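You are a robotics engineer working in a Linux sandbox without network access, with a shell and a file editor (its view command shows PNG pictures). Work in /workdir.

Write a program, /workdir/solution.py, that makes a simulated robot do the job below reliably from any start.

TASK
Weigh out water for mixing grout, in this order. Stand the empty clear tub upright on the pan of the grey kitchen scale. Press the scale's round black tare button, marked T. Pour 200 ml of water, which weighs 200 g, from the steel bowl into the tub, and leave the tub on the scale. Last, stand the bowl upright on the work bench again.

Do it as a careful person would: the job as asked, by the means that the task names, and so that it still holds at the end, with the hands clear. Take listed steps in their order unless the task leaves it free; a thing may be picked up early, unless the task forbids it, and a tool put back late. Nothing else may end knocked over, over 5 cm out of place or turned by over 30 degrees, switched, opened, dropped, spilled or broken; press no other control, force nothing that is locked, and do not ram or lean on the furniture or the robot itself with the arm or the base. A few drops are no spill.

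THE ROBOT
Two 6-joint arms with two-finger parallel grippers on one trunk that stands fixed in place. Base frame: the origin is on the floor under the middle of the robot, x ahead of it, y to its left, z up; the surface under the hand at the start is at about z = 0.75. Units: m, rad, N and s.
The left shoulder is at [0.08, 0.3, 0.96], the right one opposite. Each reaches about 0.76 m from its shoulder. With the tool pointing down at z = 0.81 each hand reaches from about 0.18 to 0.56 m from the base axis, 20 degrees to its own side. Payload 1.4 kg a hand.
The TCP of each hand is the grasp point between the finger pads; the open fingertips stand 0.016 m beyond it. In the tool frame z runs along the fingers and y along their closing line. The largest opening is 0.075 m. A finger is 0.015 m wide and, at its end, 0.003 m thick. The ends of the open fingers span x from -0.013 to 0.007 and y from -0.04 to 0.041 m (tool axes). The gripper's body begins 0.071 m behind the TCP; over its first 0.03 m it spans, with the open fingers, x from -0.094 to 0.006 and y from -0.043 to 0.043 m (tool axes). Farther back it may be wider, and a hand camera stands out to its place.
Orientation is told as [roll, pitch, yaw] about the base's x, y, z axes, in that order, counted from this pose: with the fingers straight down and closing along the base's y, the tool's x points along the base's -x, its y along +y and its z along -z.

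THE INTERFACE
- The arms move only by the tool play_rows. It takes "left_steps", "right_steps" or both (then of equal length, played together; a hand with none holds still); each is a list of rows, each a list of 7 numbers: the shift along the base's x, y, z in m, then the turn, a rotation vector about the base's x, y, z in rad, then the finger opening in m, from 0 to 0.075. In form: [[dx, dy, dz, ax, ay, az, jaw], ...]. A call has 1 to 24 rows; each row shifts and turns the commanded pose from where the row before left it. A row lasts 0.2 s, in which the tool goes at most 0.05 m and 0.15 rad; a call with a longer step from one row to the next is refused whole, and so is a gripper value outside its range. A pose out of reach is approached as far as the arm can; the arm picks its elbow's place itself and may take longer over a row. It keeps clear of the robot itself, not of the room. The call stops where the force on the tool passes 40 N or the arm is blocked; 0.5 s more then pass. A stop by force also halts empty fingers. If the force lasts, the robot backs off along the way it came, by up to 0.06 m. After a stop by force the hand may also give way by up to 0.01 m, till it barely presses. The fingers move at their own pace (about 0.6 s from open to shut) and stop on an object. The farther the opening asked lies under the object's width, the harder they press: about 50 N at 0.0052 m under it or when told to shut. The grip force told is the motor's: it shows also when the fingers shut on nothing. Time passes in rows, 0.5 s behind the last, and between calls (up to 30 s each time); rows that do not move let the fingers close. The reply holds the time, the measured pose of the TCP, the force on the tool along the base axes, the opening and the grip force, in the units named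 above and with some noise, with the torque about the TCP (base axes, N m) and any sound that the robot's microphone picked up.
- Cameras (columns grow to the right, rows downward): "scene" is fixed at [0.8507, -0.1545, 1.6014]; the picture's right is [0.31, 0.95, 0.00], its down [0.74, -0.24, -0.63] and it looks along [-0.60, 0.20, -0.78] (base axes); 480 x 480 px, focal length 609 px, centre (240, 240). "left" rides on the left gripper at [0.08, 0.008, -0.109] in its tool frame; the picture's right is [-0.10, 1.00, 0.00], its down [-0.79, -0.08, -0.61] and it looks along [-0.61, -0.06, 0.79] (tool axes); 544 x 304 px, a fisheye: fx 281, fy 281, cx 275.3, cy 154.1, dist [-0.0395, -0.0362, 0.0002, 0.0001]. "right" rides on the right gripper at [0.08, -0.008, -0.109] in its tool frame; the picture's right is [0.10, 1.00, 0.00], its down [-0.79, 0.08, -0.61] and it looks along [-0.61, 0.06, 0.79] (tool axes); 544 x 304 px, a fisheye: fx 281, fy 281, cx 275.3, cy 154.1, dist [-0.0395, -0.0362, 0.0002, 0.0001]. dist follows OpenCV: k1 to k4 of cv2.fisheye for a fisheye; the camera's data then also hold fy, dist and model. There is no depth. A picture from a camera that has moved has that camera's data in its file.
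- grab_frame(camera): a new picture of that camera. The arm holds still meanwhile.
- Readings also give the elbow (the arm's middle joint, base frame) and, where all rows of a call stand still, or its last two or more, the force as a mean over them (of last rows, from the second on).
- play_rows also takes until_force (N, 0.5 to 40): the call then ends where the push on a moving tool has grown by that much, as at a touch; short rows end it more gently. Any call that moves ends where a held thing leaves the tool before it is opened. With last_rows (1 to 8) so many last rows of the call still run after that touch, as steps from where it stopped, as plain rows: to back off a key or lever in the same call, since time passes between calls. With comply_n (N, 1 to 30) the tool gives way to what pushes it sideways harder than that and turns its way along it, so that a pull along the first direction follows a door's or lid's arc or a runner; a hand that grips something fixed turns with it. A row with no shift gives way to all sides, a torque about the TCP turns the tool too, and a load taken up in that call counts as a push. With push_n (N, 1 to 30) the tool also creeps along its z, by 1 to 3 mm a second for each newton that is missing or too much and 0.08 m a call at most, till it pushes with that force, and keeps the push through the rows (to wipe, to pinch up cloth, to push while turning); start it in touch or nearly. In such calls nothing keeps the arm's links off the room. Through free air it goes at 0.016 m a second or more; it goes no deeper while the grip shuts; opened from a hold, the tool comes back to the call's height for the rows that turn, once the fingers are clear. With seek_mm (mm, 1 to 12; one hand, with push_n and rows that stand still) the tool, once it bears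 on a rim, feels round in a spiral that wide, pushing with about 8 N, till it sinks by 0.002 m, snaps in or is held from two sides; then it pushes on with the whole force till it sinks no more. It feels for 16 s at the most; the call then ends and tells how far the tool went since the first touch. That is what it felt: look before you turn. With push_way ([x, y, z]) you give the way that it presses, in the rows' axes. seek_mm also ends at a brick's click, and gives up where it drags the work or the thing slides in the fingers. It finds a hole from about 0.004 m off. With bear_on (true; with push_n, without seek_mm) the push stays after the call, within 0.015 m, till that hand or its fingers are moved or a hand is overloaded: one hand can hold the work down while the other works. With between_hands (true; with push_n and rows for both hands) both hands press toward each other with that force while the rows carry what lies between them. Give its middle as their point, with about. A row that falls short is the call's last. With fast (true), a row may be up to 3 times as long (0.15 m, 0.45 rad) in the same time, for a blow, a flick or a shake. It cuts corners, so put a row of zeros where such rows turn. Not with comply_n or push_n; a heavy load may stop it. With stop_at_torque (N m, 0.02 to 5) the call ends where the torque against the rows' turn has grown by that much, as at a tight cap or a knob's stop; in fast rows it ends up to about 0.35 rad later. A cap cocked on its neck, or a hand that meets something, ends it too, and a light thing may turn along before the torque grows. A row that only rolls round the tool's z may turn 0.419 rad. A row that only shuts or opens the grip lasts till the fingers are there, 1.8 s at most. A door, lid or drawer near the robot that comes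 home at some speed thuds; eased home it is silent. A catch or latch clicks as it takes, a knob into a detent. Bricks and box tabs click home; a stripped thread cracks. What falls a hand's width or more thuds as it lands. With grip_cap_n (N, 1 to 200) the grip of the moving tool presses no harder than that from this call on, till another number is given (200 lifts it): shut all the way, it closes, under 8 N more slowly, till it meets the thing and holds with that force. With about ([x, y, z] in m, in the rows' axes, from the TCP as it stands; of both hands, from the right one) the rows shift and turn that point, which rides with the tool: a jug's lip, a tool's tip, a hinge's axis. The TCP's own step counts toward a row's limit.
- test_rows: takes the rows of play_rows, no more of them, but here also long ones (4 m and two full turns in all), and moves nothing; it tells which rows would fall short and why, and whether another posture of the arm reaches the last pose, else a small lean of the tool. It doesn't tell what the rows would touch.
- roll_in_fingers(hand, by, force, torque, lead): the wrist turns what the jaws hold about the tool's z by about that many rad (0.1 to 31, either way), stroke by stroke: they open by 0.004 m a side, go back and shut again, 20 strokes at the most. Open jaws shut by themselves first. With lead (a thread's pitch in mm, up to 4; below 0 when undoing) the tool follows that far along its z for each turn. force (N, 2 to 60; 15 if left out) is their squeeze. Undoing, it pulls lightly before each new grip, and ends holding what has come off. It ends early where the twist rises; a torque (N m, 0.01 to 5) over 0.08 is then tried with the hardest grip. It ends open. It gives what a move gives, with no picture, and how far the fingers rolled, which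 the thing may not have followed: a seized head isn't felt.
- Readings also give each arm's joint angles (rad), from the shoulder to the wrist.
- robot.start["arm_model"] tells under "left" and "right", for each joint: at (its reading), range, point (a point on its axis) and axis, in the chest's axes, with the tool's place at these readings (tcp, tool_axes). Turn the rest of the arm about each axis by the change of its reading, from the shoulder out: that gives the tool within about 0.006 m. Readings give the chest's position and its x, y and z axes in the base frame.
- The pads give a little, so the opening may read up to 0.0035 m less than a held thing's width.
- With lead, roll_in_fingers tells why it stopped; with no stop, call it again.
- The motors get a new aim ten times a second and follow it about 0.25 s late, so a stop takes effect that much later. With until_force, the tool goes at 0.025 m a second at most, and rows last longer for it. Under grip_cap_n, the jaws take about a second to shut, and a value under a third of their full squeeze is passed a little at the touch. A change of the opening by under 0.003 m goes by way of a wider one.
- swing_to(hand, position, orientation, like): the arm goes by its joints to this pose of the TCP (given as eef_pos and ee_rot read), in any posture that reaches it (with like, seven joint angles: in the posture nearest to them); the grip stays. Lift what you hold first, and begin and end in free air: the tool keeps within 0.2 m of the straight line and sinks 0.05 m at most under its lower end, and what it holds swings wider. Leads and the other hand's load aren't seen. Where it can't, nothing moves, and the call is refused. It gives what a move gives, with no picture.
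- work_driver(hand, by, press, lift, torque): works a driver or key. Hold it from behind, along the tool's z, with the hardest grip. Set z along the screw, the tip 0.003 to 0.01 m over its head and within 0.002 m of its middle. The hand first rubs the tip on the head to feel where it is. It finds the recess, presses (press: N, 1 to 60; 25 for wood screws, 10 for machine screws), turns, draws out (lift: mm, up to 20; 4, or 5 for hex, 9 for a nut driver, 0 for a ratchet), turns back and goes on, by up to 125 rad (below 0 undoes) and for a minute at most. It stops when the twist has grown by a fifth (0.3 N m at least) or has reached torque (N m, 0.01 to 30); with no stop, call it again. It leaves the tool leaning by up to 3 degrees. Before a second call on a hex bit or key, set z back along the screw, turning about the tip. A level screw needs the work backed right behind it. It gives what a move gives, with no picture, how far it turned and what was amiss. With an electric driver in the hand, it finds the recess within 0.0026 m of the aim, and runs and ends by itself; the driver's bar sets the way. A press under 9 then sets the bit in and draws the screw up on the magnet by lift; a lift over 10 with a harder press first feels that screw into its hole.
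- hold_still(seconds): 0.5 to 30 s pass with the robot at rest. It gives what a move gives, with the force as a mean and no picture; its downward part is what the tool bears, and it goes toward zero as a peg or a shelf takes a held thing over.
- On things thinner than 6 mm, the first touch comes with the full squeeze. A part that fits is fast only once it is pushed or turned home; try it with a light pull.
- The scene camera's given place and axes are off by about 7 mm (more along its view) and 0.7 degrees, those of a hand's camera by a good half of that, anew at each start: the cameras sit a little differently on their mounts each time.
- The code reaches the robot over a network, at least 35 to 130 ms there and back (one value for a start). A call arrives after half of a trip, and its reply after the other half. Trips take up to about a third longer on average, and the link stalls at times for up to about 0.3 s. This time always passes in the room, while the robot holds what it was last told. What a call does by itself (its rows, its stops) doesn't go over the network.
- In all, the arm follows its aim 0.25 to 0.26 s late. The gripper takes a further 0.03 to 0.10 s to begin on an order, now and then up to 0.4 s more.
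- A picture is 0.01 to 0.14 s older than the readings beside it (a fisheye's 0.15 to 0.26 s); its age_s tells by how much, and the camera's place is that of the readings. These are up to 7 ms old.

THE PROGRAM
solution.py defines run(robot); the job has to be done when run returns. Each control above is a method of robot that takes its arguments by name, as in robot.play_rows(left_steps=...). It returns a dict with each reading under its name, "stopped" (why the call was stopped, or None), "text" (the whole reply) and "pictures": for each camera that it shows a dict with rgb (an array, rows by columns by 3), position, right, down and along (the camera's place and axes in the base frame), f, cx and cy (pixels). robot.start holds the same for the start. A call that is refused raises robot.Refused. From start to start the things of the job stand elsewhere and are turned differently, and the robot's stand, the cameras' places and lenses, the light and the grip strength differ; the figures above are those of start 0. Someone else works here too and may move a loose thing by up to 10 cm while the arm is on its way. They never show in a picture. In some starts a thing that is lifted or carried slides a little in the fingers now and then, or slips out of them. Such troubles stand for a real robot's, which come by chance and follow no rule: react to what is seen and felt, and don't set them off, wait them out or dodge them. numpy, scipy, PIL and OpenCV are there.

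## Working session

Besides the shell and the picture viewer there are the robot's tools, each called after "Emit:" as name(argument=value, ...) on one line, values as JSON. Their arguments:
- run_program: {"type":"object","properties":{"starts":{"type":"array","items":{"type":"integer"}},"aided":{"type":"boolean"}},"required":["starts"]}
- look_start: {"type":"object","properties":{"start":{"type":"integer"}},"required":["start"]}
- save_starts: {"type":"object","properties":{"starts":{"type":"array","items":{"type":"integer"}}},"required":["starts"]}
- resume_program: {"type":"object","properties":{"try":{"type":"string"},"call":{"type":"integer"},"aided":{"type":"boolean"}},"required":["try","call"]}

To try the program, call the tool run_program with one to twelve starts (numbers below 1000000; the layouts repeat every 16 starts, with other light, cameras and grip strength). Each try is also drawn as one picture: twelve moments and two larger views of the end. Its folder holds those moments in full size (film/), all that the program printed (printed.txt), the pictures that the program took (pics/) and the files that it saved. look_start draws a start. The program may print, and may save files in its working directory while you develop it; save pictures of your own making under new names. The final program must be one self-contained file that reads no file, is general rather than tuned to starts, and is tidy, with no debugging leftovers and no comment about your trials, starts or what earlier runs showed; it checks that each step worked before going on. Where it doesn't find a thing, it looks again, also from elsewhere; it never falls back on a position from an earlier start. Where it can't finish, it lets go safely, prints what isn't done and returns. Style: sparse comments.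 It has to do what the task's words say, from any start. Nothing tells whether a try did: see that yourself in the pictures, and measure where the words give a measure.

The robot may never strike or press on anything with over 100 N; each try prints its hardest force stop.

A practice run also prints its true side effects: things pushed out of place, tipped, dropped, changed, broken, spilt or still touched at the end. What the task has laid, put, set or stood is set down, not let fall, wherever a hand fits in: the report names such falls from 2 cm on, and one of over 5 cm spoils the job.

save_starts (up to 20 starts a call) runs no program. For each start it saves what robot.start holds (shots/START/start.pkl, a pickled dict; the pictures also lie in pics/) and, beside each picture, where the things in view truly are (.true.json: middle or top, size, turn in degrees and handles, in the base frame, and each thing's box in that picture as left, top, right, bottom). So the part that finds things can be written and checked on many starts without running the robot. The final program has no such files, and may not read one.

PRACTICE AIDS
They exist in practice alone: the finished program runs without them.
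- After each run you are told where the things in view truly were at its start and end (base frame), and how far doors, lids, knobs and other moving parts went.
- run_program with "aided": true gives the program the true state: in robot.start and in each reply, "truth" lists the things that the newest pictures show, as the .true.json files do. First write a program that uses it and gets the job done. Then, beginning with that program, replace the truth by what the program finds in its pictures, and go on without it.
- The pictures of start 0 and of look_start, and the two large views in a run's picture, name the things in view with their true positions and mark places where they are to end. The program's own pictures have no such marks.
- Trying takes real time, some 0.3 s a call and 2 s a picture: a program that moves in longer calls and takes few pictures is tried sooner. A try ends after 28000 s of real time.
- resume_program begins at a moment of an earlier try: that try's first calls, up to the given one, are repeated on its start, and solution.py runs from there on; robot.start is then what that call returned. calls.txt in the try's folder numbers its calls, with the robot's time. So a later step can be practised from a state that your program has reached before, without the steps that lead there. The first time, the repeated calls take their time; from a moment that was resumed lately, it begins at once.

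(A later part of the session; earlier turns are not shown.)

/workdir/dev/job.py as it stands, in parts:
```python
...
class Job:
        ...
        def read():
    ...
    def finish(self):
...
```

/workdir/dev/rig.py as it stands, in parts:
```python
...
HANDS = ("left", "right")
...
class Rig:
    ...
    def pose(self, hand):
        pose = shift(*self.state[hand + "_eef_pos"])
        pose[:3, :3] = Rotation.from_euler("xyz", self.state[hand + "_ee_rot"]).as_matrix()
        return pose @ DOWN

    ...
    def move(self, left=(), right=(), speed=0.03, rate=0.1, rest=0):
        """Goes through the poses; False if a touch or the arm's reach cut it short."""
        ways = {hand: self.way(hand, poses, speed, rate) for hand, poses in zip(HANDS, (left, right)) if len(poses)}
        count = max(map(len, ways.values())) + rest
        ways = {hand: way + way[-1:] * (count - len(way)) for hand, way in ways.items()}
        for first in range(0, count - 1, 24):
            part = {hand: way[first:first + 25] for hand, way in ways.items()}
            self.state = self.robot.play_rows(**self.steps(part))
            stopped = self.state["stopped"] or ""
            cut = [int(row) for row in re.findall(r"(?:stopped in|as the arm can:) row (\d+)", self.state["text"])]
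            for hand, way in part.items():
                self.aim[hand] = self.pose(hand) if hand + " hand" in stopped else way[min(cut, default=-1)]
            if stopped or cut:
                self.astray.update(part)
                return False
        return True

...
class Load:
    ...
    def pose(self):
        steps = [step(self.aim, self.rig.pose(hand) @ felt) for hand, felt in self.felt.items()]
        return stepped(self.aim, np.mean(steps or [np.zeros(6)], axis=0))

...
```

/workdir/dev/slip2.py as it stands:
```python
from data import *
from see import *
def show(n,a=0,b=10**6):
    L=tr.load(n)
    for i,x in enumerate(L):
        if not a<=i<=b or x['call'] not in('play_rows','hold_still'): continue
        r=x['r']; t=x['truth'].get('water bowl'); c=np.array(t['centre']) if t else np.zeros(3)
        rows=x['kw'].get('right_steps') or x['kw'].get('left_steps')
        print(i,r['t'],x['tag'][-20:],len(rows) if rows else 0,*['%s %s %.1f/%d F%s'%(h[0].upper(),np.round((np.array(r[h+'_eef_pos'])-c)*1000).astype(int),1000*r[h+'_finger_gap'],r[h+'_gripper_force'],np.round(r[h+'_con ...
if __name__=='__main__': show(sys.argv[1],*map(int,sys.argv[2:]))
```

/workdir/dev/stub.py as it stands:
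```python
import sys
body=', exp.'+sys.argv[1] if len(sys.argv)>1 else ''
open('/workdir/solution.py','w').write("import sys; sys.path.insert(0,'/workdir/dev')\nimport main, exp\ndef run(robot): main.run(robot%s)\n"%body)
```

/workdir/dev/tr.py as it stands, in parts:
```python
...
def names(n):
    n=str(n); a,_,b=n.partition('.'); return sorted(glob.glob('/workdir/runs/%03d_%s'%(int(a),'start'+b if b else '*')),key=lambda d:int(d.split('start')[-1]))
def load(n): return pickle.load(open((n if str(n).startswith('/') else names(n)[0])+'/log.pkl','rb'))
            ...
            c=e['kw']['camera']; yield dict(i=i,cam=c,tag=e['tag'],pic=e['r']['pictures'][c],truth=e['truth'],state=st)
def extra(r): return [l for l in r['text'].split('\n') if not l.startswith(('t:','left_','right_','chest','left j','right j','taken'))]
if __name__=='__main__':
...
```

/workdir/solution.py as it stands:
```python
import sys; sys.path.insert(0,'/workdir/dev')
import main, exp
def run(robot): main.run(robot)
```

```bash
cd /workdir/dev; python - <<'E'
from data import *
L=tr.load('29.38')
cum={h:np.zeros(3) for h in HANDS}
for i in range(82,98):
    x=L[i]
    if x['call']!='play_rows': continue
    r=x['r']; b=x['truth']['water bowl']
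    print(i,r['t'],b['centre'],b['tilt'],b['yaw'])
    for h in HANDS:
        rows=np.array(x['kw'].get(h+'_steps',[[0]*7]))
        print('   ',h,len(rows),np.round(rows[:,:6].sum(0),3),r[h+'_eef_pos'],r[h+'_ee_rot'],np.delete(r[h+'_joint angles'],2),r[h+'_contact_force'],r[h+'_moment'])
print(L[85]['r']['text'])
E
```

```text
82 100.5 [0.374, -0.322, 0.795] 1 -90.0
    left 1 [0. 0. 0. 0. 0. 0.] [0.2992, -0.3171, 0.7996] [0.351, -0.911, -1.941] [ 1.159  1.141  1.058  0.014  1.288 -0.466] [-1.9, 3.1, 4.3] [-0.1, -0.04, 0.43]
    right 1 [0. 0. 0. 0. 0. 0.] [0.3671, -0.4061, 0.8099] [0.222, -0.581, -0.178] [-0.49   0.208  2.421  0.016  1.187 -0.279] [-2.5, -3.1, 2.3] [0.56, -0.06, 0.0]
83 102.6 [0.367, -0.325, 0.814] 3 -91.0
    left 8 [ 0.    0.    0.04  0.   -0.   -0.  ] [0.2932, -0.3165, 0.8216] [0.293, -0.922, -1.906] [ 1.159  1.098  1.045  0.08   1.26  -0.445] [-0.2, 0.0, -1.2] [-0.68, 0.14, 0.42]
    right 8 [ 0.    0.    0.04 -0.   -0.   -0.  ] [0.3587, -0.4076, 0.8323] [0.192, -0.536, -0.18] [-0.485  0.126  2.375  0.178  1.232 -0.278] [1.2, -3.7, -10.7] [-0.01, -0.33, -0.33]
84 103.8 [0.371, -0.325, 0.829] 3 -91.0
    left 3 [ 0.007 -0.     0.017  0.008 -0.043  0.014] [0.2979, -0.3168, 0.8347] [0.318, -0.902, -1.915] [ 1.159  1.087  1.005  0.14   1.285 -0.459] [-2.2, 2.7, -1.6] [-0.62, 0.18, 0.36]
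    right 3 [ 0.008  0.001  0.019  0.008 -0.043  0.014] [0.3631, -0.4079, 0.8479] [0.19, -0.557, -0.171] [-0.482  0.086  2.351  0.222  1.225 -0.279] [0.6, -2.1, -9.9] [-0.27, -0.23, -0.43]
85 106.8 [0.303, -0.249, 0.818] 19 -93.0
    left 13 [-0.04   0.02   0.135 -0.    -0.    -0.   ] [0.2355, -0.2443, 0.8467] [-0.012, -0.613, -1.696] [ 1.206  0.939  1.052  0.602  1.286 -0.414] [0.3, -1.7, -6.3] [-0.09, 0.62, 0.0]
    right 13 [-0.04   0.02   0.135 -0.    -0.    -0.   ] [0.3376, -0.3796, 0.9837] [0.248, -0.6, -0.159] [-0.473 -0.244  2.094  0.784  1.157 -0.283] [1.9, -2.2, 2.5] [0.03, 0.08, 0.05]
86 111.0 [0.27, -0.179, 0.838] 16 -93.0
    left 18 [-0.034  0.07   0.03   0.001 -0.004  0.026] [0.2011, -0.1685, 0.866] [-0.035, -0.579, -1.658] [ 1.22   0.595  1.562  0.464  1.304 -0.377] [1.6, -5.0, -7.6] [0.03, 0.62, -0.06]
    right 18 [-0.039  0.075  0.087  0.006 -0.015  0.033] [0.2989, -0.305, 1.0649] [0.265, -0.602, -0.131] [-0.225 -0.445  1.908  1.1    1.253 -0.082] [0.2, -1.6, -2.8] [0.01, -0.08, 0.09]
87 116.0 [0.3, -0.253, 0.927] 9 -93.0
    left 22 [ 0.031 -0.072  0.099 -0.378 -0.211  0.001] [0.2296, -0.238, 0.9367] [0.274, -0.859, -1.862] [ 1.234  0.564  1.492  0.213  1.361 -0.403] [1.5, -2.3, -6.9] [0.18, 0.66, -0.11]
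    right 22 [ 0.014 -0.04   0.137 -0.378 -0.211  0.001] [0.3135, -0.3441, 1.204] [-0.246, -0.81, 0.199] [-0.133 -0.321  1.302  1.323  1.571 -0.227] [-0.1, -1.0, -2.7] [0.09, -0.07, 0.02]
88 118.1 [0.333, -0.336, 0.933] 13 -96.0
    left 8 [ 0.034 -0.07  -0.001  0.006 -0.009 -0.023] [0.264, -0.314, 0.9414] [0.301, -0.873, -1.901] [ 1.218  0.942  0.834  0.478  1.337 -0.429] [0.0, 1.8, -5.6] [0.1, 0.65, 0.03]
    right 8 [ 0.032 -0.072 -0.     0.006 -0.009 -0.023] [0.3412, -0.4157, 1.204] [-0.246, -0.815, 0.171] [-0.449 -0.169  1.204  1.286  1.358 -0.421] [0.4, 0.1, -0.6] [0.02, 0.05, -0.05]
89 119.9 [0.33, -0.325, 0.949] 13 -96.0
    left 5 [-0.004  0.015  0.032 -0.046 -0.018 -0.004] [0.2614, -0.302, 0.9568] [0.319, -0.885, -1.918] [ 1.215  0.85   0.949  0.438  1.332 -0.436] [2.6, -8.6, -5.0] [0.11, 0.64, 0.03]
    right 5 [-0.006  0.02   0.036 -0.046 -0.018 -0.004] [0.3394, -0.397, 1.2399] [-0.323, -0.831, 0.239] [-0.349 -0.113  0.981  1.405  1.447 -0.386] [-2.3, 0.6, -7.8] [0.0, -0.11, 0.03]
90 123.4 [0.366, -0.327, 0.805] 14 -96.0
    left 15 [ 0.04  -0.02  -0.155 -0.    -0.    -0.   ] [0.2955, -0.3081, 0.813] [0.307, -0.899, -1.899] [ 1.159  1.082  1.103  0.052  1.286 -0.454] [-3.2, 4.7, -4.8] [0.14, 0.67, 0.07]
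    right 15 [ 0.04  -0.02  -0.155 -0.    -0.     0.   ] [0.3788, -0.4155, 1.0845] [-0.312, -0.818, 0.223] [-0.361 -0.312  1.874  0.723  1.443 -0.389] [2.3, -0.3, 2.7] [0.02, 0.05, 0.01]
91 124.4 [0.372, -0.341, 0.814] 16 -97.0
    left 2 [ 0.005 -0.01   0.006 -0.02  -0.023 -0.005] [0.3015, -0.3202, 0.8186] [0.361, -0.918, -1.951] [ 1.159  1.119  1.03   0.056  1.286 -0.468] [-8.1, 16.5, -4.5] [-0.02, 0.6, 0.06]
    right 2 [ 0.002 -0.008  0.008 -0.02  -0.023 -0.005] [0.379, -0.4228, 1.0869] [-0.337, -0.827, 0.232] [-0.382 -0.312  1.874  0.709  1.44  -0.405] [0.7, 0.3, -1.4] [0.0, 0.07, -0.03]
92 129.8 [0.372, -0.341, 0.802] 16 -98.0
    left 24 [-0.02   0.034 -0.097  0.211  0.138 -0.008] [0.3001, -0.3173, 0.8024] [0.369, -0.904, -1.977] [ 1.157  1.14   1.045  0.031  1.274 -0.494] [-3.3, 4.2, 3.8] [0.26, -0.04, 0.12]
    right 24 [-0.007  0.013 -0.116  0.211  0.138 -0.008] [0.3734, -0.4127, 0.98] [-0.049, -0.733, 0.021] [-0.426 -0.232  2.152  0.522  1.325 -0.337] [1.6, 0.3, 3.2] [-0.03, 0.1, -0.03]
93 135.7 [0.386, -0.368, 0.803] 19 -100.0
    left 24 [-0.018  0.031 -0.098  0.211  0.138 -0.008] [0.3139, -0.3441, 0.7977] [0.476, -0.925, -2.082] [ 1.155  1.281  0.822  0.061  1.274 -0.527] [1.0, -1.5, 0.0] [0.08, -0.04, 0.09]
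    right 24 [-0.008  0.014 -0.123  0.211  0.138 -0.008] [0.3675, -0.3987, 0.8554] [0.204, -0.581, -0.143] [-0.461  0.063  2.351  0.229  1.201 -0.284] [-0.1, 0.1, 0.3] [0.0, 0.01, -0.01]
94 138.1 [0.381, -0.352, 0.803] 18 -101.0
    left 9 [-0.021  0.029 -0.013  0.069  0.07   0.007] [0.3069, -0.3276, 0.7962] [0.487, -0.909, -2.1] [ 1.157  1.185  1.018 -0.028  1.276 -0.546] [7.1, -16.8, -3.0] [0.91, -0.12, -0.32]
    right 9 [-0.001  0.001 -0.011  0.018  0.011 -0.   ] [0.3688, -0.3875, 0.8541] [0.279, -0.581, -0.171] [-0.459  0.073  2.356  0.223  1.143 -0.265] [-3.4, 4.3, 5.6] [-0.44, -0.01, -0.16]
95 139.0 [0.377, -0.36, 0.801] 12 -106.0
    left 1 [0. 0. 0. 0. 0. 0.] [0.2999, -0.3211, 0.7871] [0.377, -0.908, -1.997] [ 1.157  1.185  1.025  0.005  1.267 -0.501] [2.8, -6.3, -1.0] [-0.03, -0.19, 0.01]
    right 1 [0. 0. 0. 0. 0. 0.] [0.3667, -0.3942, 0.8477] [0.241, -0.569, -0.16] [-0.463  0.089  2.358  0.211  1.178 -0.276] [-1.2, 1.9, 0.9] [0.09, 0.02, -0.02]
97 141.4 [0.37, -0.352, 0.795] 0 -108.0
    left 9 [0.    0.    0.166 0.    0.    0.   ] [0.2943, -0.3098, 0.9258] [0.279, -0.86, -1.918] [ 1.157  1.031  0.714  0.543  1.262 -0.492] [-1.3, 6.1, -2.8] [-0.1, -0.11, -0.02]
    right 9 [0.    0.    0.103 0.    0.    0.   ] [0.3677, -0.3962, 0.9445] [0.235, -0.558, -0.16] [-0.464 -0.063  2.084  0.648  1.183 -0.278] [-0.2, 0.9, -2.5] [0.02, -0.03, -0.05]
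t: 106.8
left_eef_pos: [0.2355, -0.2443, 0.8467]
left_ee_rot: [-0.012, -0.613, -1.696]
left_contact_force: [0.3, -1.7, -6.3]
left_moment: [-0.09, 0.62, 0.0]
left_finger_gap: 0.0161
left_gripper_force: 52.2
left_joint angles: [1.206, 0.939, 0.0, 1.052, 0.602, 1.286, -0.414]
left_elbow: [0.1428, 0.0814, 1.1153]
right_eef_pos: [0.3376, -0.3796, 0.9837]
right_ee_rot: [0.248, -0.6, -0.159]
right_contact_force: [1.9, -2.2, 2.5]
right_moment: [0.03, 0.08, 0.05]
right_finger_gap: 0.0
right_gripper_force: 36.9
right_joint angles: [-0.473, -0.244, 0.0, 2.094, 0.784, 1.157, -0.283]
right_elbow: [0.022, -0.2814, 1.2145]
left joints allow a turn about the tool's z of: [1.571, -2.443]
right joints allow a turn about the tool's z of: [2.443, -1.745]
chest position: [0.0002, -0.0002, 0.96]
chest axes: [[1.0, 0.0, -0.0001], [0.0, 1.0, 0.0001], [0.0001, -0.0001, 1.0]]
stopped in row 13 (right hand): the held thing left the tool; the commanded pose is now the measured one
```

View /workdir/runs/029_start38/film.png

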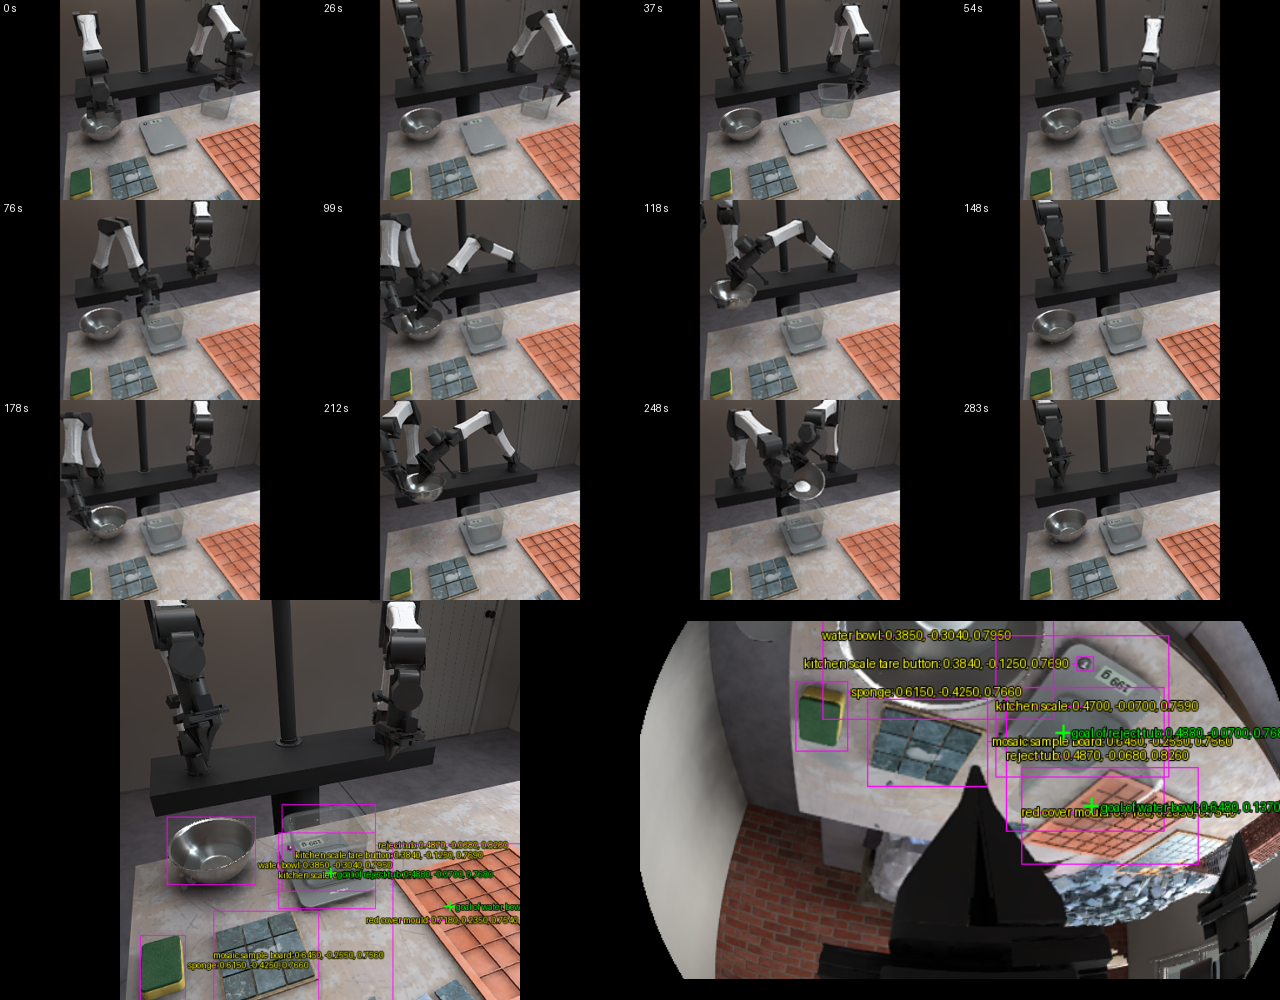

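```bash
cd /workdir/dev; python - <<'E'
s=open('rig.py').read()
old=s[s.index('            stopped = self.state["stopped"]'):s.index('                self.astray.update(part)')]
new='''            short = [int(row) for row in re.findall(r"hand out of reach\\D*(\\d+)", self.state["text"])]
            for hand, way in part.items():
                self.aim[hand] = self.pose(hand) if self.state["stopped"] else way[min(short, default=-1)]
            if self.state["stopped"] or short:
'''
s=s.replace(old,new)
open('rig.py','w').write(s)
s=open('tr.py').read()
s=s.replace("'taken'))","'taken','stops so far')) or 'out of reach' in l")
open('tr.py','w').write(s)
E
head -5 ../runs/029_start38/calls.txt; sed -n 55,68p ../runs/029_start38/calls.txt | cut -c1-200; python - <<'E'
import tr
L=tr.load('29.38'); C=[(i,x) for i,x in enumerate(L) if x['call'] not in('note','start')]
for k,(i,x) in enumerate(C,1):
    if 80<=i<=87: print(k,i,x['call'],x['r'].get('t'))
E
```

```text
1 1.4 s play_rows
2 3.3 s play_rows
3 3.4 s grab_frame
4 3.4 s grab_frame
5 3.5 s grab_frame
55 103.8 s play_rows
56 106.8 s play_rows
57 111.0 s play_rows
58 116.0 s play_rows
59 118.1 s play_rows
60 119.9 s play_rows
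61 123.4 s play_rows
62 124.4 s play_rows
63 129.8 s play_rows
64 135.7 s play_rows
65 138.1 s play_rows
66 139.0 s play_rows
67 141.4 s play_rows
68 142.2 s swing_to
51 80 play_rows 98.5
52 81 play_rows 99.5
53 82 play_rows 100.5
54 83 play_rows 102.6
55 84 play_rows 103.8
56 85 play_rows 106.8
57 86 play_rows 111.0
58 87 play_rows 116.0
```

```bash
cd /workdir/dev; cat >> exp.py <<'E'
class Replay:
    def __init__(s,robot,name,count):
        import tr
        L=tr.load(name); s.start=L[0]['r']; s.Refused=robot.Refused; s._robot=robot
        s._todo=[x for x in L if x['call'] not in('note','start')][:count]
    def __getattr__(s,name):
        def f(**kw):
            if s._todo:
                x=s._todo.pop(0); assert x['call']==name,(x['call'],name)
                for k in kw:
                    if k.endswith('steps') and (np.shape(kw[k])!=np.shape(x['kw'][k]) or np.abs(np.array(kw[k])-x['kw'][k]).max()>2e-4): print('replay differs',len(s._todo),k)
                return x['r']
            return getattr(s._robot,name)(**kw)
        return f
def replay(robot):
    name,count=open('/workdir/dev/replay.txt').read().split()
    Job(Replay(robot,name,int(count))).finish()
E
echo "29.38 56" > replay.txt; python stub.py replay
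```

```text
(no output)
```

Emit:
resume_program(try="029_start38", call=56, aided=true)

```text
start 38: the program ran to its end; ended at 300 s after 142 calls; force stops 0; side effects: none; picture: runs/030_start38/film.png
truly, at the start (base frame, m): reject tub middle [0.399, 0.267, 0.808], turned -134.0 degrees; kitchen scale pan top [0.488, -0.07, 0.768], turned -90.0 degrees; kitchen scale tare button middle [0.384, -0.125, 0.769], slid to -0.0 (shut 0.0, open 0.002); water bowl middle [0.369, -0.323, 0.795], turned -88.0 degrees; work bench top [0.648, 0.137, 0.75], turned -90.0 degrees; kitchen scale middle [0.47, -0.07, 0.759], turned -90.0 degrees; sponge middle [0.615, -0.425, 0.766]; mosaic sample board middle [0.645, -0.255, 0.756], turned -90.0 degrees; red cover mould middle [0.718, 0.235, 0.754], turned -90.0 degrees; marble tile middle [0.687, 0.489, 0.756], turned 97.0 degrees; marble tile middle [0.681, 0.54, 0.756], turned 7.0 degrees; marble tile middle [0.738, 0.495, 0.756], turned 97.0 degrees; marble tile middle [0.675, 0.591, 0.756], turned -83.0 degrees; marble tile middle [0.731, 0.546, 0.756], turned 97.0 degrees
truly, at the end (base frame, m): reject tub middle [0.487, -0.067, 0.826], turned -92.0 degrees; kitchen scale pan top [0.488, -0.07, 0.768], turned -90.0 degrees; kitchen scale tare button middle [0.384, -0.125, 0.769], slid to -0.0 (shut 0.0, open 0.002); water bowl middle [0.379, -0.301, 0.795], turned -107.0 degrees; work bench top [0.648, 0.137, 0.75], turned -90.0 degrees; kitchen scale middle [0.47, -0.07, 0.759], turned -90.0 degrees; sponge middle [0.615, -0.425, 0.766]; mosaic sample board middle [0.645, -0.255, 0.756], turned -90.0 degrees; red cover mould middle [0.718, 0.235, 0.754], turned -90.0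 degrees
truly, parts that move: kitchen scale tare button slides from 0 (shut) to 2 (open) mm: -0 at the start, -0 to 2 on the way, -0 at the end
The scale shows 207 g.
```

```bash
cd /workdir/dev; python slip2.py 30.38 0 20 | cut -c1-200; python rep.py 30 | grep -E "upset|  !|^pour|grams" | cut -c1-600;  python - <<'E'
import tr
L=tr.load('30.38')
for x in L:
    if x['call']=='note' and x['tag']=='weigh': print((x['what'][2],round(x['what'][3],3),t),end=' ')
    if 't' in x['r']: t=x['r']['t']
E
```

```text
25 106.5  | scale r 91 s 116 l 121 r 126 | grams [(0.91, 0), (0.96, 0), (0.96, 0)]
26 106.5  | scale | grams [(0.91, 0), (0.96, 0), (0.96, 0)]
  ! 37 156.0 finish.work.add_water.set_down ["left hand out of reach, approached as far as the arm can: row 1 (row 1: the arm can't take that pose from this posture; short by 0.0 m and 0.105 rad)"]
38 156.0 upset ["the bowl can't be carried on"]
  ! 39 158.0 finish.work.stand_tub.watch.rise ['left hand out of reach, approached as far as the arm can: row 7 (row 7: the arm is stretched; short by 0.007 m and 0.0 rad)']
58 172.1 finish.watch | scale s 117 l 121 r 125 | grams [(0.91, 0), (0.96, 0), (0.96, 0)]
227 299.5 finish.watch | scale s 110 l 122 r 120 | grams [(0.87, 207), (0.94, 207), (0.93, 207)]
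pour t 234-271, worst likeness 0.93: 0@0.510 0 0 0@0.570 0 0 5@0.660 35 56 69@0.693 76 87 105@0.740 119 134 150@0.779 160 173 184@0.800 190 181 181@0.786 183 186 188@0.808 190 191 194@0.818 195 196 197@0.827 198@0.830 202@0.834 207@0.714
(0, 0.51, 234.4) (0, 0.51, 234.4) (0, 0.54, 235.6) (0, 0.57, 236.6) (0, 0.6, 237.5) (0, 0.63, 238.4) (5, 0.66, 239.4) (35, np.float64(0.678), 240.4) (56, np.float64(0.689), 241.4) (69, np.float64(0.693), 242.3) (76, np.float64(0.704), 243.3) (87, np.float64(0.722), 244.2) (105, np.float64(0.74), 245.2) (119, np.float64(0.753), 246.1) (134, np.float64(0.765), 247.1) (150, np.float64(0.779), 248.1) (160, np.float64(0.791), 249.0) (173, np.float64(0.799), 250.0) (184, np.float64(0.8), 251.0) (190, np.float64(0.801), 251.9) (181, np.float64(0.681), 255.6) (181, np.float64(0.786), 256.7) (183, np.float64(0.794), 257.6) (186, np.float64(0.802), 258.6) (188, np.float64(0.808), 259.6) (190, np.float64(0.812), 260.5) (191, np.float64(0.815), 261.6) (194, np.float64(0.818), 262.5) (195, np.float64(0.821), 263.5) (196, np.float64(0.823), 264.5) (197, np.float64(0.827), 265.4) (198, np.float64(0.83), 266.4) (202, np.float64(0.834), 267.3) (207, np.float64(0.714), 271.0) 
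```

```bash
cd /workdir/dev; python slip2.py 30.38 26 48 | cut -c1-200; python - <<'E'
from data import *
L=tr.load('30.38')
for i in range(27,42):
    x=L[i]
    if x['call'] not in('play_rows','swing_to'): continue
    r=x['r']; b=x['truth']['water bowl']
    print(i,r['t'],x['call'],b['centre'],b['tilt'],b['yaw'])
    for h in HANDS:
        rows=np.array(x['kw'].get(h+'_steps',[[0]*7]))
        print('   ',h,len(rows),np.round(rows[:,:6].sum(0),3),r[h+'_eef_pos'],r[h+'_ee_rot'],np.delete(r[h+'_joint angles'],2))
E
```

```text
30 140.6 r.set_down.<genexpr> 18 L [-71  13  10] 15.8/52 F[ 2 -6 -5] R [  3 -69 104] 29.8/0 F[-2 -1 -4] [ 0.297 -0.236  0.96 ] 4
31 142.7 r.set_down.<genexpr> 7 L [-70  12   6] 15.8/52 F[ 0 -1 -6] R [  2 -61 118] 29.8/0 F[-1 -1 -3] [ 0.297 -0.242  0.961] 8
32 144.8 r.set_down.<genexpr> 8 L [-67  16   6] 15.1/51 F[-4  9 -9] R [  0 -55 114] 29.8/0 F[-1  2 -2] [ 0.325 -0.318  0.967] 12
33 145.6 r.set_down.<genexpr> 1 L [-68  18   8] 15.1/52 F[-4  6 -8] R [ -1 -54 118] 29.8/0 F[-2  0 -3] [ 0.328 -0.317  0.964] 12
34 149.1 r.set_down.<genexpr> 15 L [-70  15   8] 15.1/51 F[-1  3 -5] R [  6 -70 120] 29.8/0 F[ 0 -1  2] [ 0.364 -0.32   0.812] 12
35 150.1 r.set_down.<genexpr> 2 L [-70  15   6] 15.1/51 F[-5 10 -5] R [  1 -67 119] 29.8/0 F[-1  1  0] [ 0.37  -0.333  0.809] 12
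36 154.2 k.add_water.set_down 18 L [-72  17   2] 15.1/51 F[-4  7  2] R [  4 -54  56] 29.9/0 F[-1  3  7] [ 0.372 -0.339  0.801] 12
37 156.0 k.add_water.set_down 1 L [-69  28   7] 49.9/0 F[1 0 0] R [  2 -46  54] 49.6/0 F[-1  1  2] [ 0.367 -0.349  0.795] 0 left hand out of reach, approached as far as the arm can: ro
39 158.0 stand_tub.watch.rise 9 L [-59  11 157] 49.9/0 F[-2  3  2] R [ -3 -44 147] 49.6/0 F[ 1  1 -2] [ 0.367 -0.349  0.795] 0 left hand out of reach, approached as far as the arm can: ro
42 162.5 stand_tub.watch.rise 12 L [-77 346 184] 0.1/35 F[ 4 -4  2] R [ -3 -43 147] 49.6/0 F[0 0 0] [ 0.367 -0.349  0.795] 0
43 165.2 work.stand_tub.watch 11 L [  5 488 176] 0.1/35 F[-5  2 -1] R [-25  66 234] 0.1/37 F[-2 -1 -2] [ 0.367 -0.349  0.795] 0
30 140.6 play_rows [0.297, -0.236, 0.96] 4 -91.0
    left 18 [-0.009  0.019  0.159 -0.321 -0.213  0.001] [0.2264, -0.2226, 0.9695] [0.26, -0.805, -1.867] [ 1.234  0.513  1.407  0.405  1.365 -0.433]
    right 18 [-0.039  0.075  0.087  0.006 -0.015  0.033] [0.2996, -0.3049, 1.0644] [0.258, -0.6, -0.115] [-0.222 -0.44   1.906  1.103  1.255 -0.093]
31 142.7 play_rows [0.297, -0.242, 0.961] 8 -90.0
    left 7 [-0.001 -0.007  0.004 -0.119 -0.024  0.018] [0.2266, -0.23, 0.9671] [0.351, -0.89, -1.915] [ 1.243  0.473  1.541  0.201  1.384 -0.41 ]
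    right 7 [-0.001  0.003  0.015 -0.119 -0.024  0.018] [0.2987, -0.3027, 1.0788] [0.112, -0.63, -0.014] [-0.115 -0.456  1.852  1.127  1.401 -0.082]
32 144.8 play_rows [0.325, -0.318, 0.967] 12 -93.0
    left 8 [ 0.034 -0.07  -0.     0.002 -0.003 -0.026] [0.2576, -0.3017, 0.9731] [0.356, -0.916, -1.932] [ 1.223  0.799  1.004  0.393  1.349 -0.419]
    right 8 [ 0.032 -0.072 -0.     0.002 -0.003 -0.026] [0.3254, -0.373, 1.0809] [0.107, -0.632, -0.044] [-0.41  -0.286  1.735  1.127  1.257 -0.307]
33 145.6 play_rows [0.328, -0.317, 0.964] 12 -94.0
    left 1 [ 0.002  0.005  0.001  0.006  0.    -0.013] [0.26, -0.2988, 0.9715] [0.342, -0.914, -1.935] [ 1.213  0.799  1.005  0.4    1.328 -0.428]
    right 1 [ 0.001  0.003  0.001  0.006  0.    -0.013] [0.3273, -0.3707, 1.0816] [0.117, -0.628, -0.059] [-0.4   -0.281  1.728  1.127  1.262 -0.286]
34 149.1 play_rows [0.364, -0.32, 0.812] 12 -93.0
    left 15 [ 0.04  -0.02  -0.155  0.     0.    -0.   ] [0.2941, -0.3048, 0.8203] [0.323, -0.908, -1.914] [ 1.157  1.047  1.148  0.03   1.285 -0.457]
    right 15 [ 0.04  -0.02  -0.155  0.     0.     0.   ] [0.3702, -0.3901, 0.9322] [0.112, -0.639, -0.056] [-0.405 -0.136  2.222  0.48   1.257 -0.293]
35 150.1 play_rows [0.37, -0.333, 0.809] 12 -94.0
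    left 2 [ 0.005 -0.013 -0.001 -0.008 -0.015 -0.004] [0.2998, -0.3177, 0.8155] [0.353, -0.915, -1.946] [ 1.157  1.114  1.049  0.049  1.283 -0.468]
    right 2 [ 0.004 -0.012  0.001 -0.008 -0.015 -0.004] [0.3709, -0.3999, 0.9279] [0.108, -0.641, -0.063] [-0.433 -0.113  2.22   0.463  1.25  -0.311]
36 154.2 play_rows [0.372, -0.339, 0.801] 12 -95.0
    left 18 [-0.013  0.015 -0.071  0.115  0.08  -0.017] [0.3001, -0.3216, 0.8029] [0.389, -0.915, -1.998] [ 1.159  1.15   1.033  0.017  1.274 -0.496]
    right 18 [-0.009  0.006 -0.086  0.115  0.08  -0.017] [0.3761, -0.3926, 0.857] [0.257, -0.609, -0.143] [-0.461  0.082  2.339  0.208  1.145 -0.286]
37 156.0 play_rows [0.367, -0.349, 0.795] 0 -104.0
    left 1 [0. 0. 0. 0. 0. 0.] [0.2982, -0.3209, 0.8024] [0.379, -0.908, -1.997] [ 1.161  1.15   1.033  0.031  1.272 -0.497]
    right 1 [0. 0. 0. 0. 0. 0.] [0.3694, -0.3948, 0.8489] [0.244, -0.58, -0.152] [-0.466  0.094  2.351  0.209  1.166 -0.286]
39 158.0 play_rows [0.367, -0.349, 0.795] 0 -104.0
    left 9 [0.    0.    0.166 0.    0.    0.   ] [0.3078, -0.3375, 0.952] [0.414, -0.925, -2.021] [ 1.157  1.227  0.291  0.665  1.271 -0.499]
    right 9 [0.    0.    0.103 0.    0.    0.   ] [0.3636, -0.3931, 0.9418] [0.246, -0.553, -0.153] [-0.466 -0.07   2.1    0.651  1.171 -0.288]
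40 158.7 swing_to [0.367, -0.349, 0.795] 0 -104.0
    left 1 [0 0 0 0 0 0] [0.3077, -0.3369, 0.9488] [0.405, -0.921, -2.015] [ 1.157  1.232  0.29   0.67   1.271 -0.499]
    right 1 [0 0 0 0 0 0] [0.3637, -0.3924, 0.9418] [0.248, -0.552, -0.153] [-0.464 -0.07   2.1    0.651  1.171 -0.286]
41 159.5 swing_to [0.367, -0.349, 0.795] 0 -104.0
    left 1 [0 0 0 0 0 0] [0.3076, -0.3377, 0.9498] [0.409, -0.923, -2.017] [ 1.159  1.236  0.281  0.672  1.271 -0.499]
    right 1 [0 0 0 0 0 0] [0.3637, -0.3924, 0.9418] [0.248, -0.552, -0.153] [-0.464 -0.07   2.1    0.651  1.171 -0.286]
```

```bash
cd /workdir/dev; ls ../runs/029_start38 ../runs/013_start3 | head -30; python - <<'E'
from data import *
for n in (25,26,28,29):
  for d in tr.names(n):
    L=tr.load(d); o=[]
    for x in L:
        if x['call']=='play_rows' and x['tag'].endswith('carry_tub'):
            t=x['truth']['reject tub']; o.append('%d/%d°'%(round(1000*(t['centre'][2]-0.808)),t['tilt']))
    print(d[14:],*o)
E
```

```text
../runs/013_start3:
calls.txt
film
film.png
log.pkl
pics
printed.txt
solution.py

../runs/029_start38:
calls.txt
film
film.png
log.pkl
pics
printed.txt
solution.py
025_start13 2/2° 45/4° 61/1° 59/1° 57/2° 47/2° 49/1° 21/2° 18/0° 18/0°
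025_start24 0/0° 48/3° 60/1° 64/2° 60/1° 49/5° 49/4° 19/1° 18/0° 18/0°
025_start38 0/0° 12/11° 24/14° 62/1° 62/2° 49/3° 52/0° 23/4° 18/0° 18/0°
025_start47 0/0° 46/3° 49/5° 64/2° 58/2° 51/3° 53/2° 20/1° 18/0° 18/0°
025_start48 0/0° 46/1° 57/1° 54/1° 52/5° 46/3° 49/1° 20/2° 18/0° 18/0°
025_start49 1/1° 47/3° 59/2° 64/2° 44/5° 49/3° 52/2° 19/1° 18/0° 18/0°
025_start52 4/4° 46/4° 62/3° 61/2° 57/4° 41/3° 47/1° 22/3° 18/0° 18/0°
025_start58 1/1° 42/4° 59/1° 64/0° 58/2° 48/2° 50/1° 19/1° 18/0° 18/0°
026_start3 2/2° 20/7° 32/6° 60/2° 56/3° 50/3° 49/1° 18/0° 18/0° 18/0°
026_start24 1/1° 50/2° 59/1° 63/1° 56/3° 54/3° 51/2° 19/1° 18/0° 18/0°
026_start38 0/0° 48/1° 64/1° 69/2° 63/2° 51/3° 56/1° 18/0° 18/0° 18/0°
026_start47 0/0° 48/3° 55/2° 63/1° 53/3° 45/2° 51/1° 21/2° 18/0° 18/0°
026_start52 4/3° 44/4° 62/2° 60/2° 56/4° 55/3° 52/1° 21/2° 18/0° 18/0°
026_start53 1/1° 48/2° 58/1° 68/0° 59/2° 55/2° 52/1° 18/0° 18/0° 18/0°
026_start54 0/0° 47/1° 60/1° 67/1° 64/2° 52/2° 52/2° 18/0° 18/0° 18/0°
026_start55 2/2° 50/3° 60/2° 52/5° 54/4° 51/3° 50/1° 20/1° 18/0° 18/0°
028_start38 0/0° 46/2° 60/1° 67/2° 63/2° 53/2° 54/1° 18/0° 18/0° 18/0°
028_start52 4/4° 45/4° 60/3° 61/3° 55/4° 57/3° 52/1° 20/2° 18/0° 18/0°
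028_start54 0/0° 45/2° 58/1° 68/2° 63/3° 56/2° 53/1° 18/0° 18/0° 18/0°
028_start55 0/0° 45/4° 55/2° 57/3° 54/4° 47/3° 53/0° 20/2° 18/0° 18/0°
028_start56 0/0° 51/3° 61/1° 62/1° 55/2° 50/2° 48/2° 19/1° 18/0° 18/0°
028_start57 2/2° 48/3° 57/1° 62/1° 56/2° 37/3° 53/2° 24/5° 18/0° 18/0°
028_start59 1/1° 50/2° 61/1° 64/1° 57/2° 47/3° 47/2° 18/0° 18/0° 18/0°
028_start60 0/0° 50/3° 59/2° 58/1° 55/2° 43/3° 48/1° 18/0° 18/0° 18/0°
028_start61 0/0° 41/5° 54/3° 59/1° 53/1° 50/1° 50/0° 22/3° 18/0° 18/0°
028_start62 1/1° 41/3° 56/3° 66/1° 64/1° 55/2° 50/1° 20/2° 18/0° 18/0°
028_start63 0/0° 48/3° 59/1° 64/0° 59/1° 53/2° 50/2° 19/1° 18/0° 18/0°
028_start64 2/2° 51/2° 63/1° 62/2° 57/4° 54/3° 52/0° 20/1° 18/0° 18/0°
029_start38 0/0° 48/1° 62/1° 68/2° 59/4° 52/4° 52/1° 20/2° 18/0° 18/0°
029_start52 4/3° 44/4° 61/3° 60/3° 56/4° 54/4° 55/1° 21/2° 18/0° 18/0°
029_start54 0/0° 45/2° 59/1° 67/2° 63/2° 57/2° 49/1° 18/0° 18/0° 18/0°
029_start59 2/2° 49/2° 62/2° 64/2° 58/3° 53/3° 47/2° 18/0° 18/0° 18/0°
029_start61 1/1° 44/4° 55/2° 60/1° 53/1° 54/1° 49/0° 20/2° 18/0° 18/0°
029_start65 2/2° 32/4° 47/4° 61/1° 55/2° 50/1° 20/1° 18/0° 18/0°
029_start66 0/0° 47/0° 63/0° 64/3° 56/3° 53/3° 51/2° 19/1° 18/0° 18/0°
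029_start67 2/1° 48/3° 60/1° 62/1° 55/4° 48/3° 53/1° 20/2° 18/0° 18/0°
```

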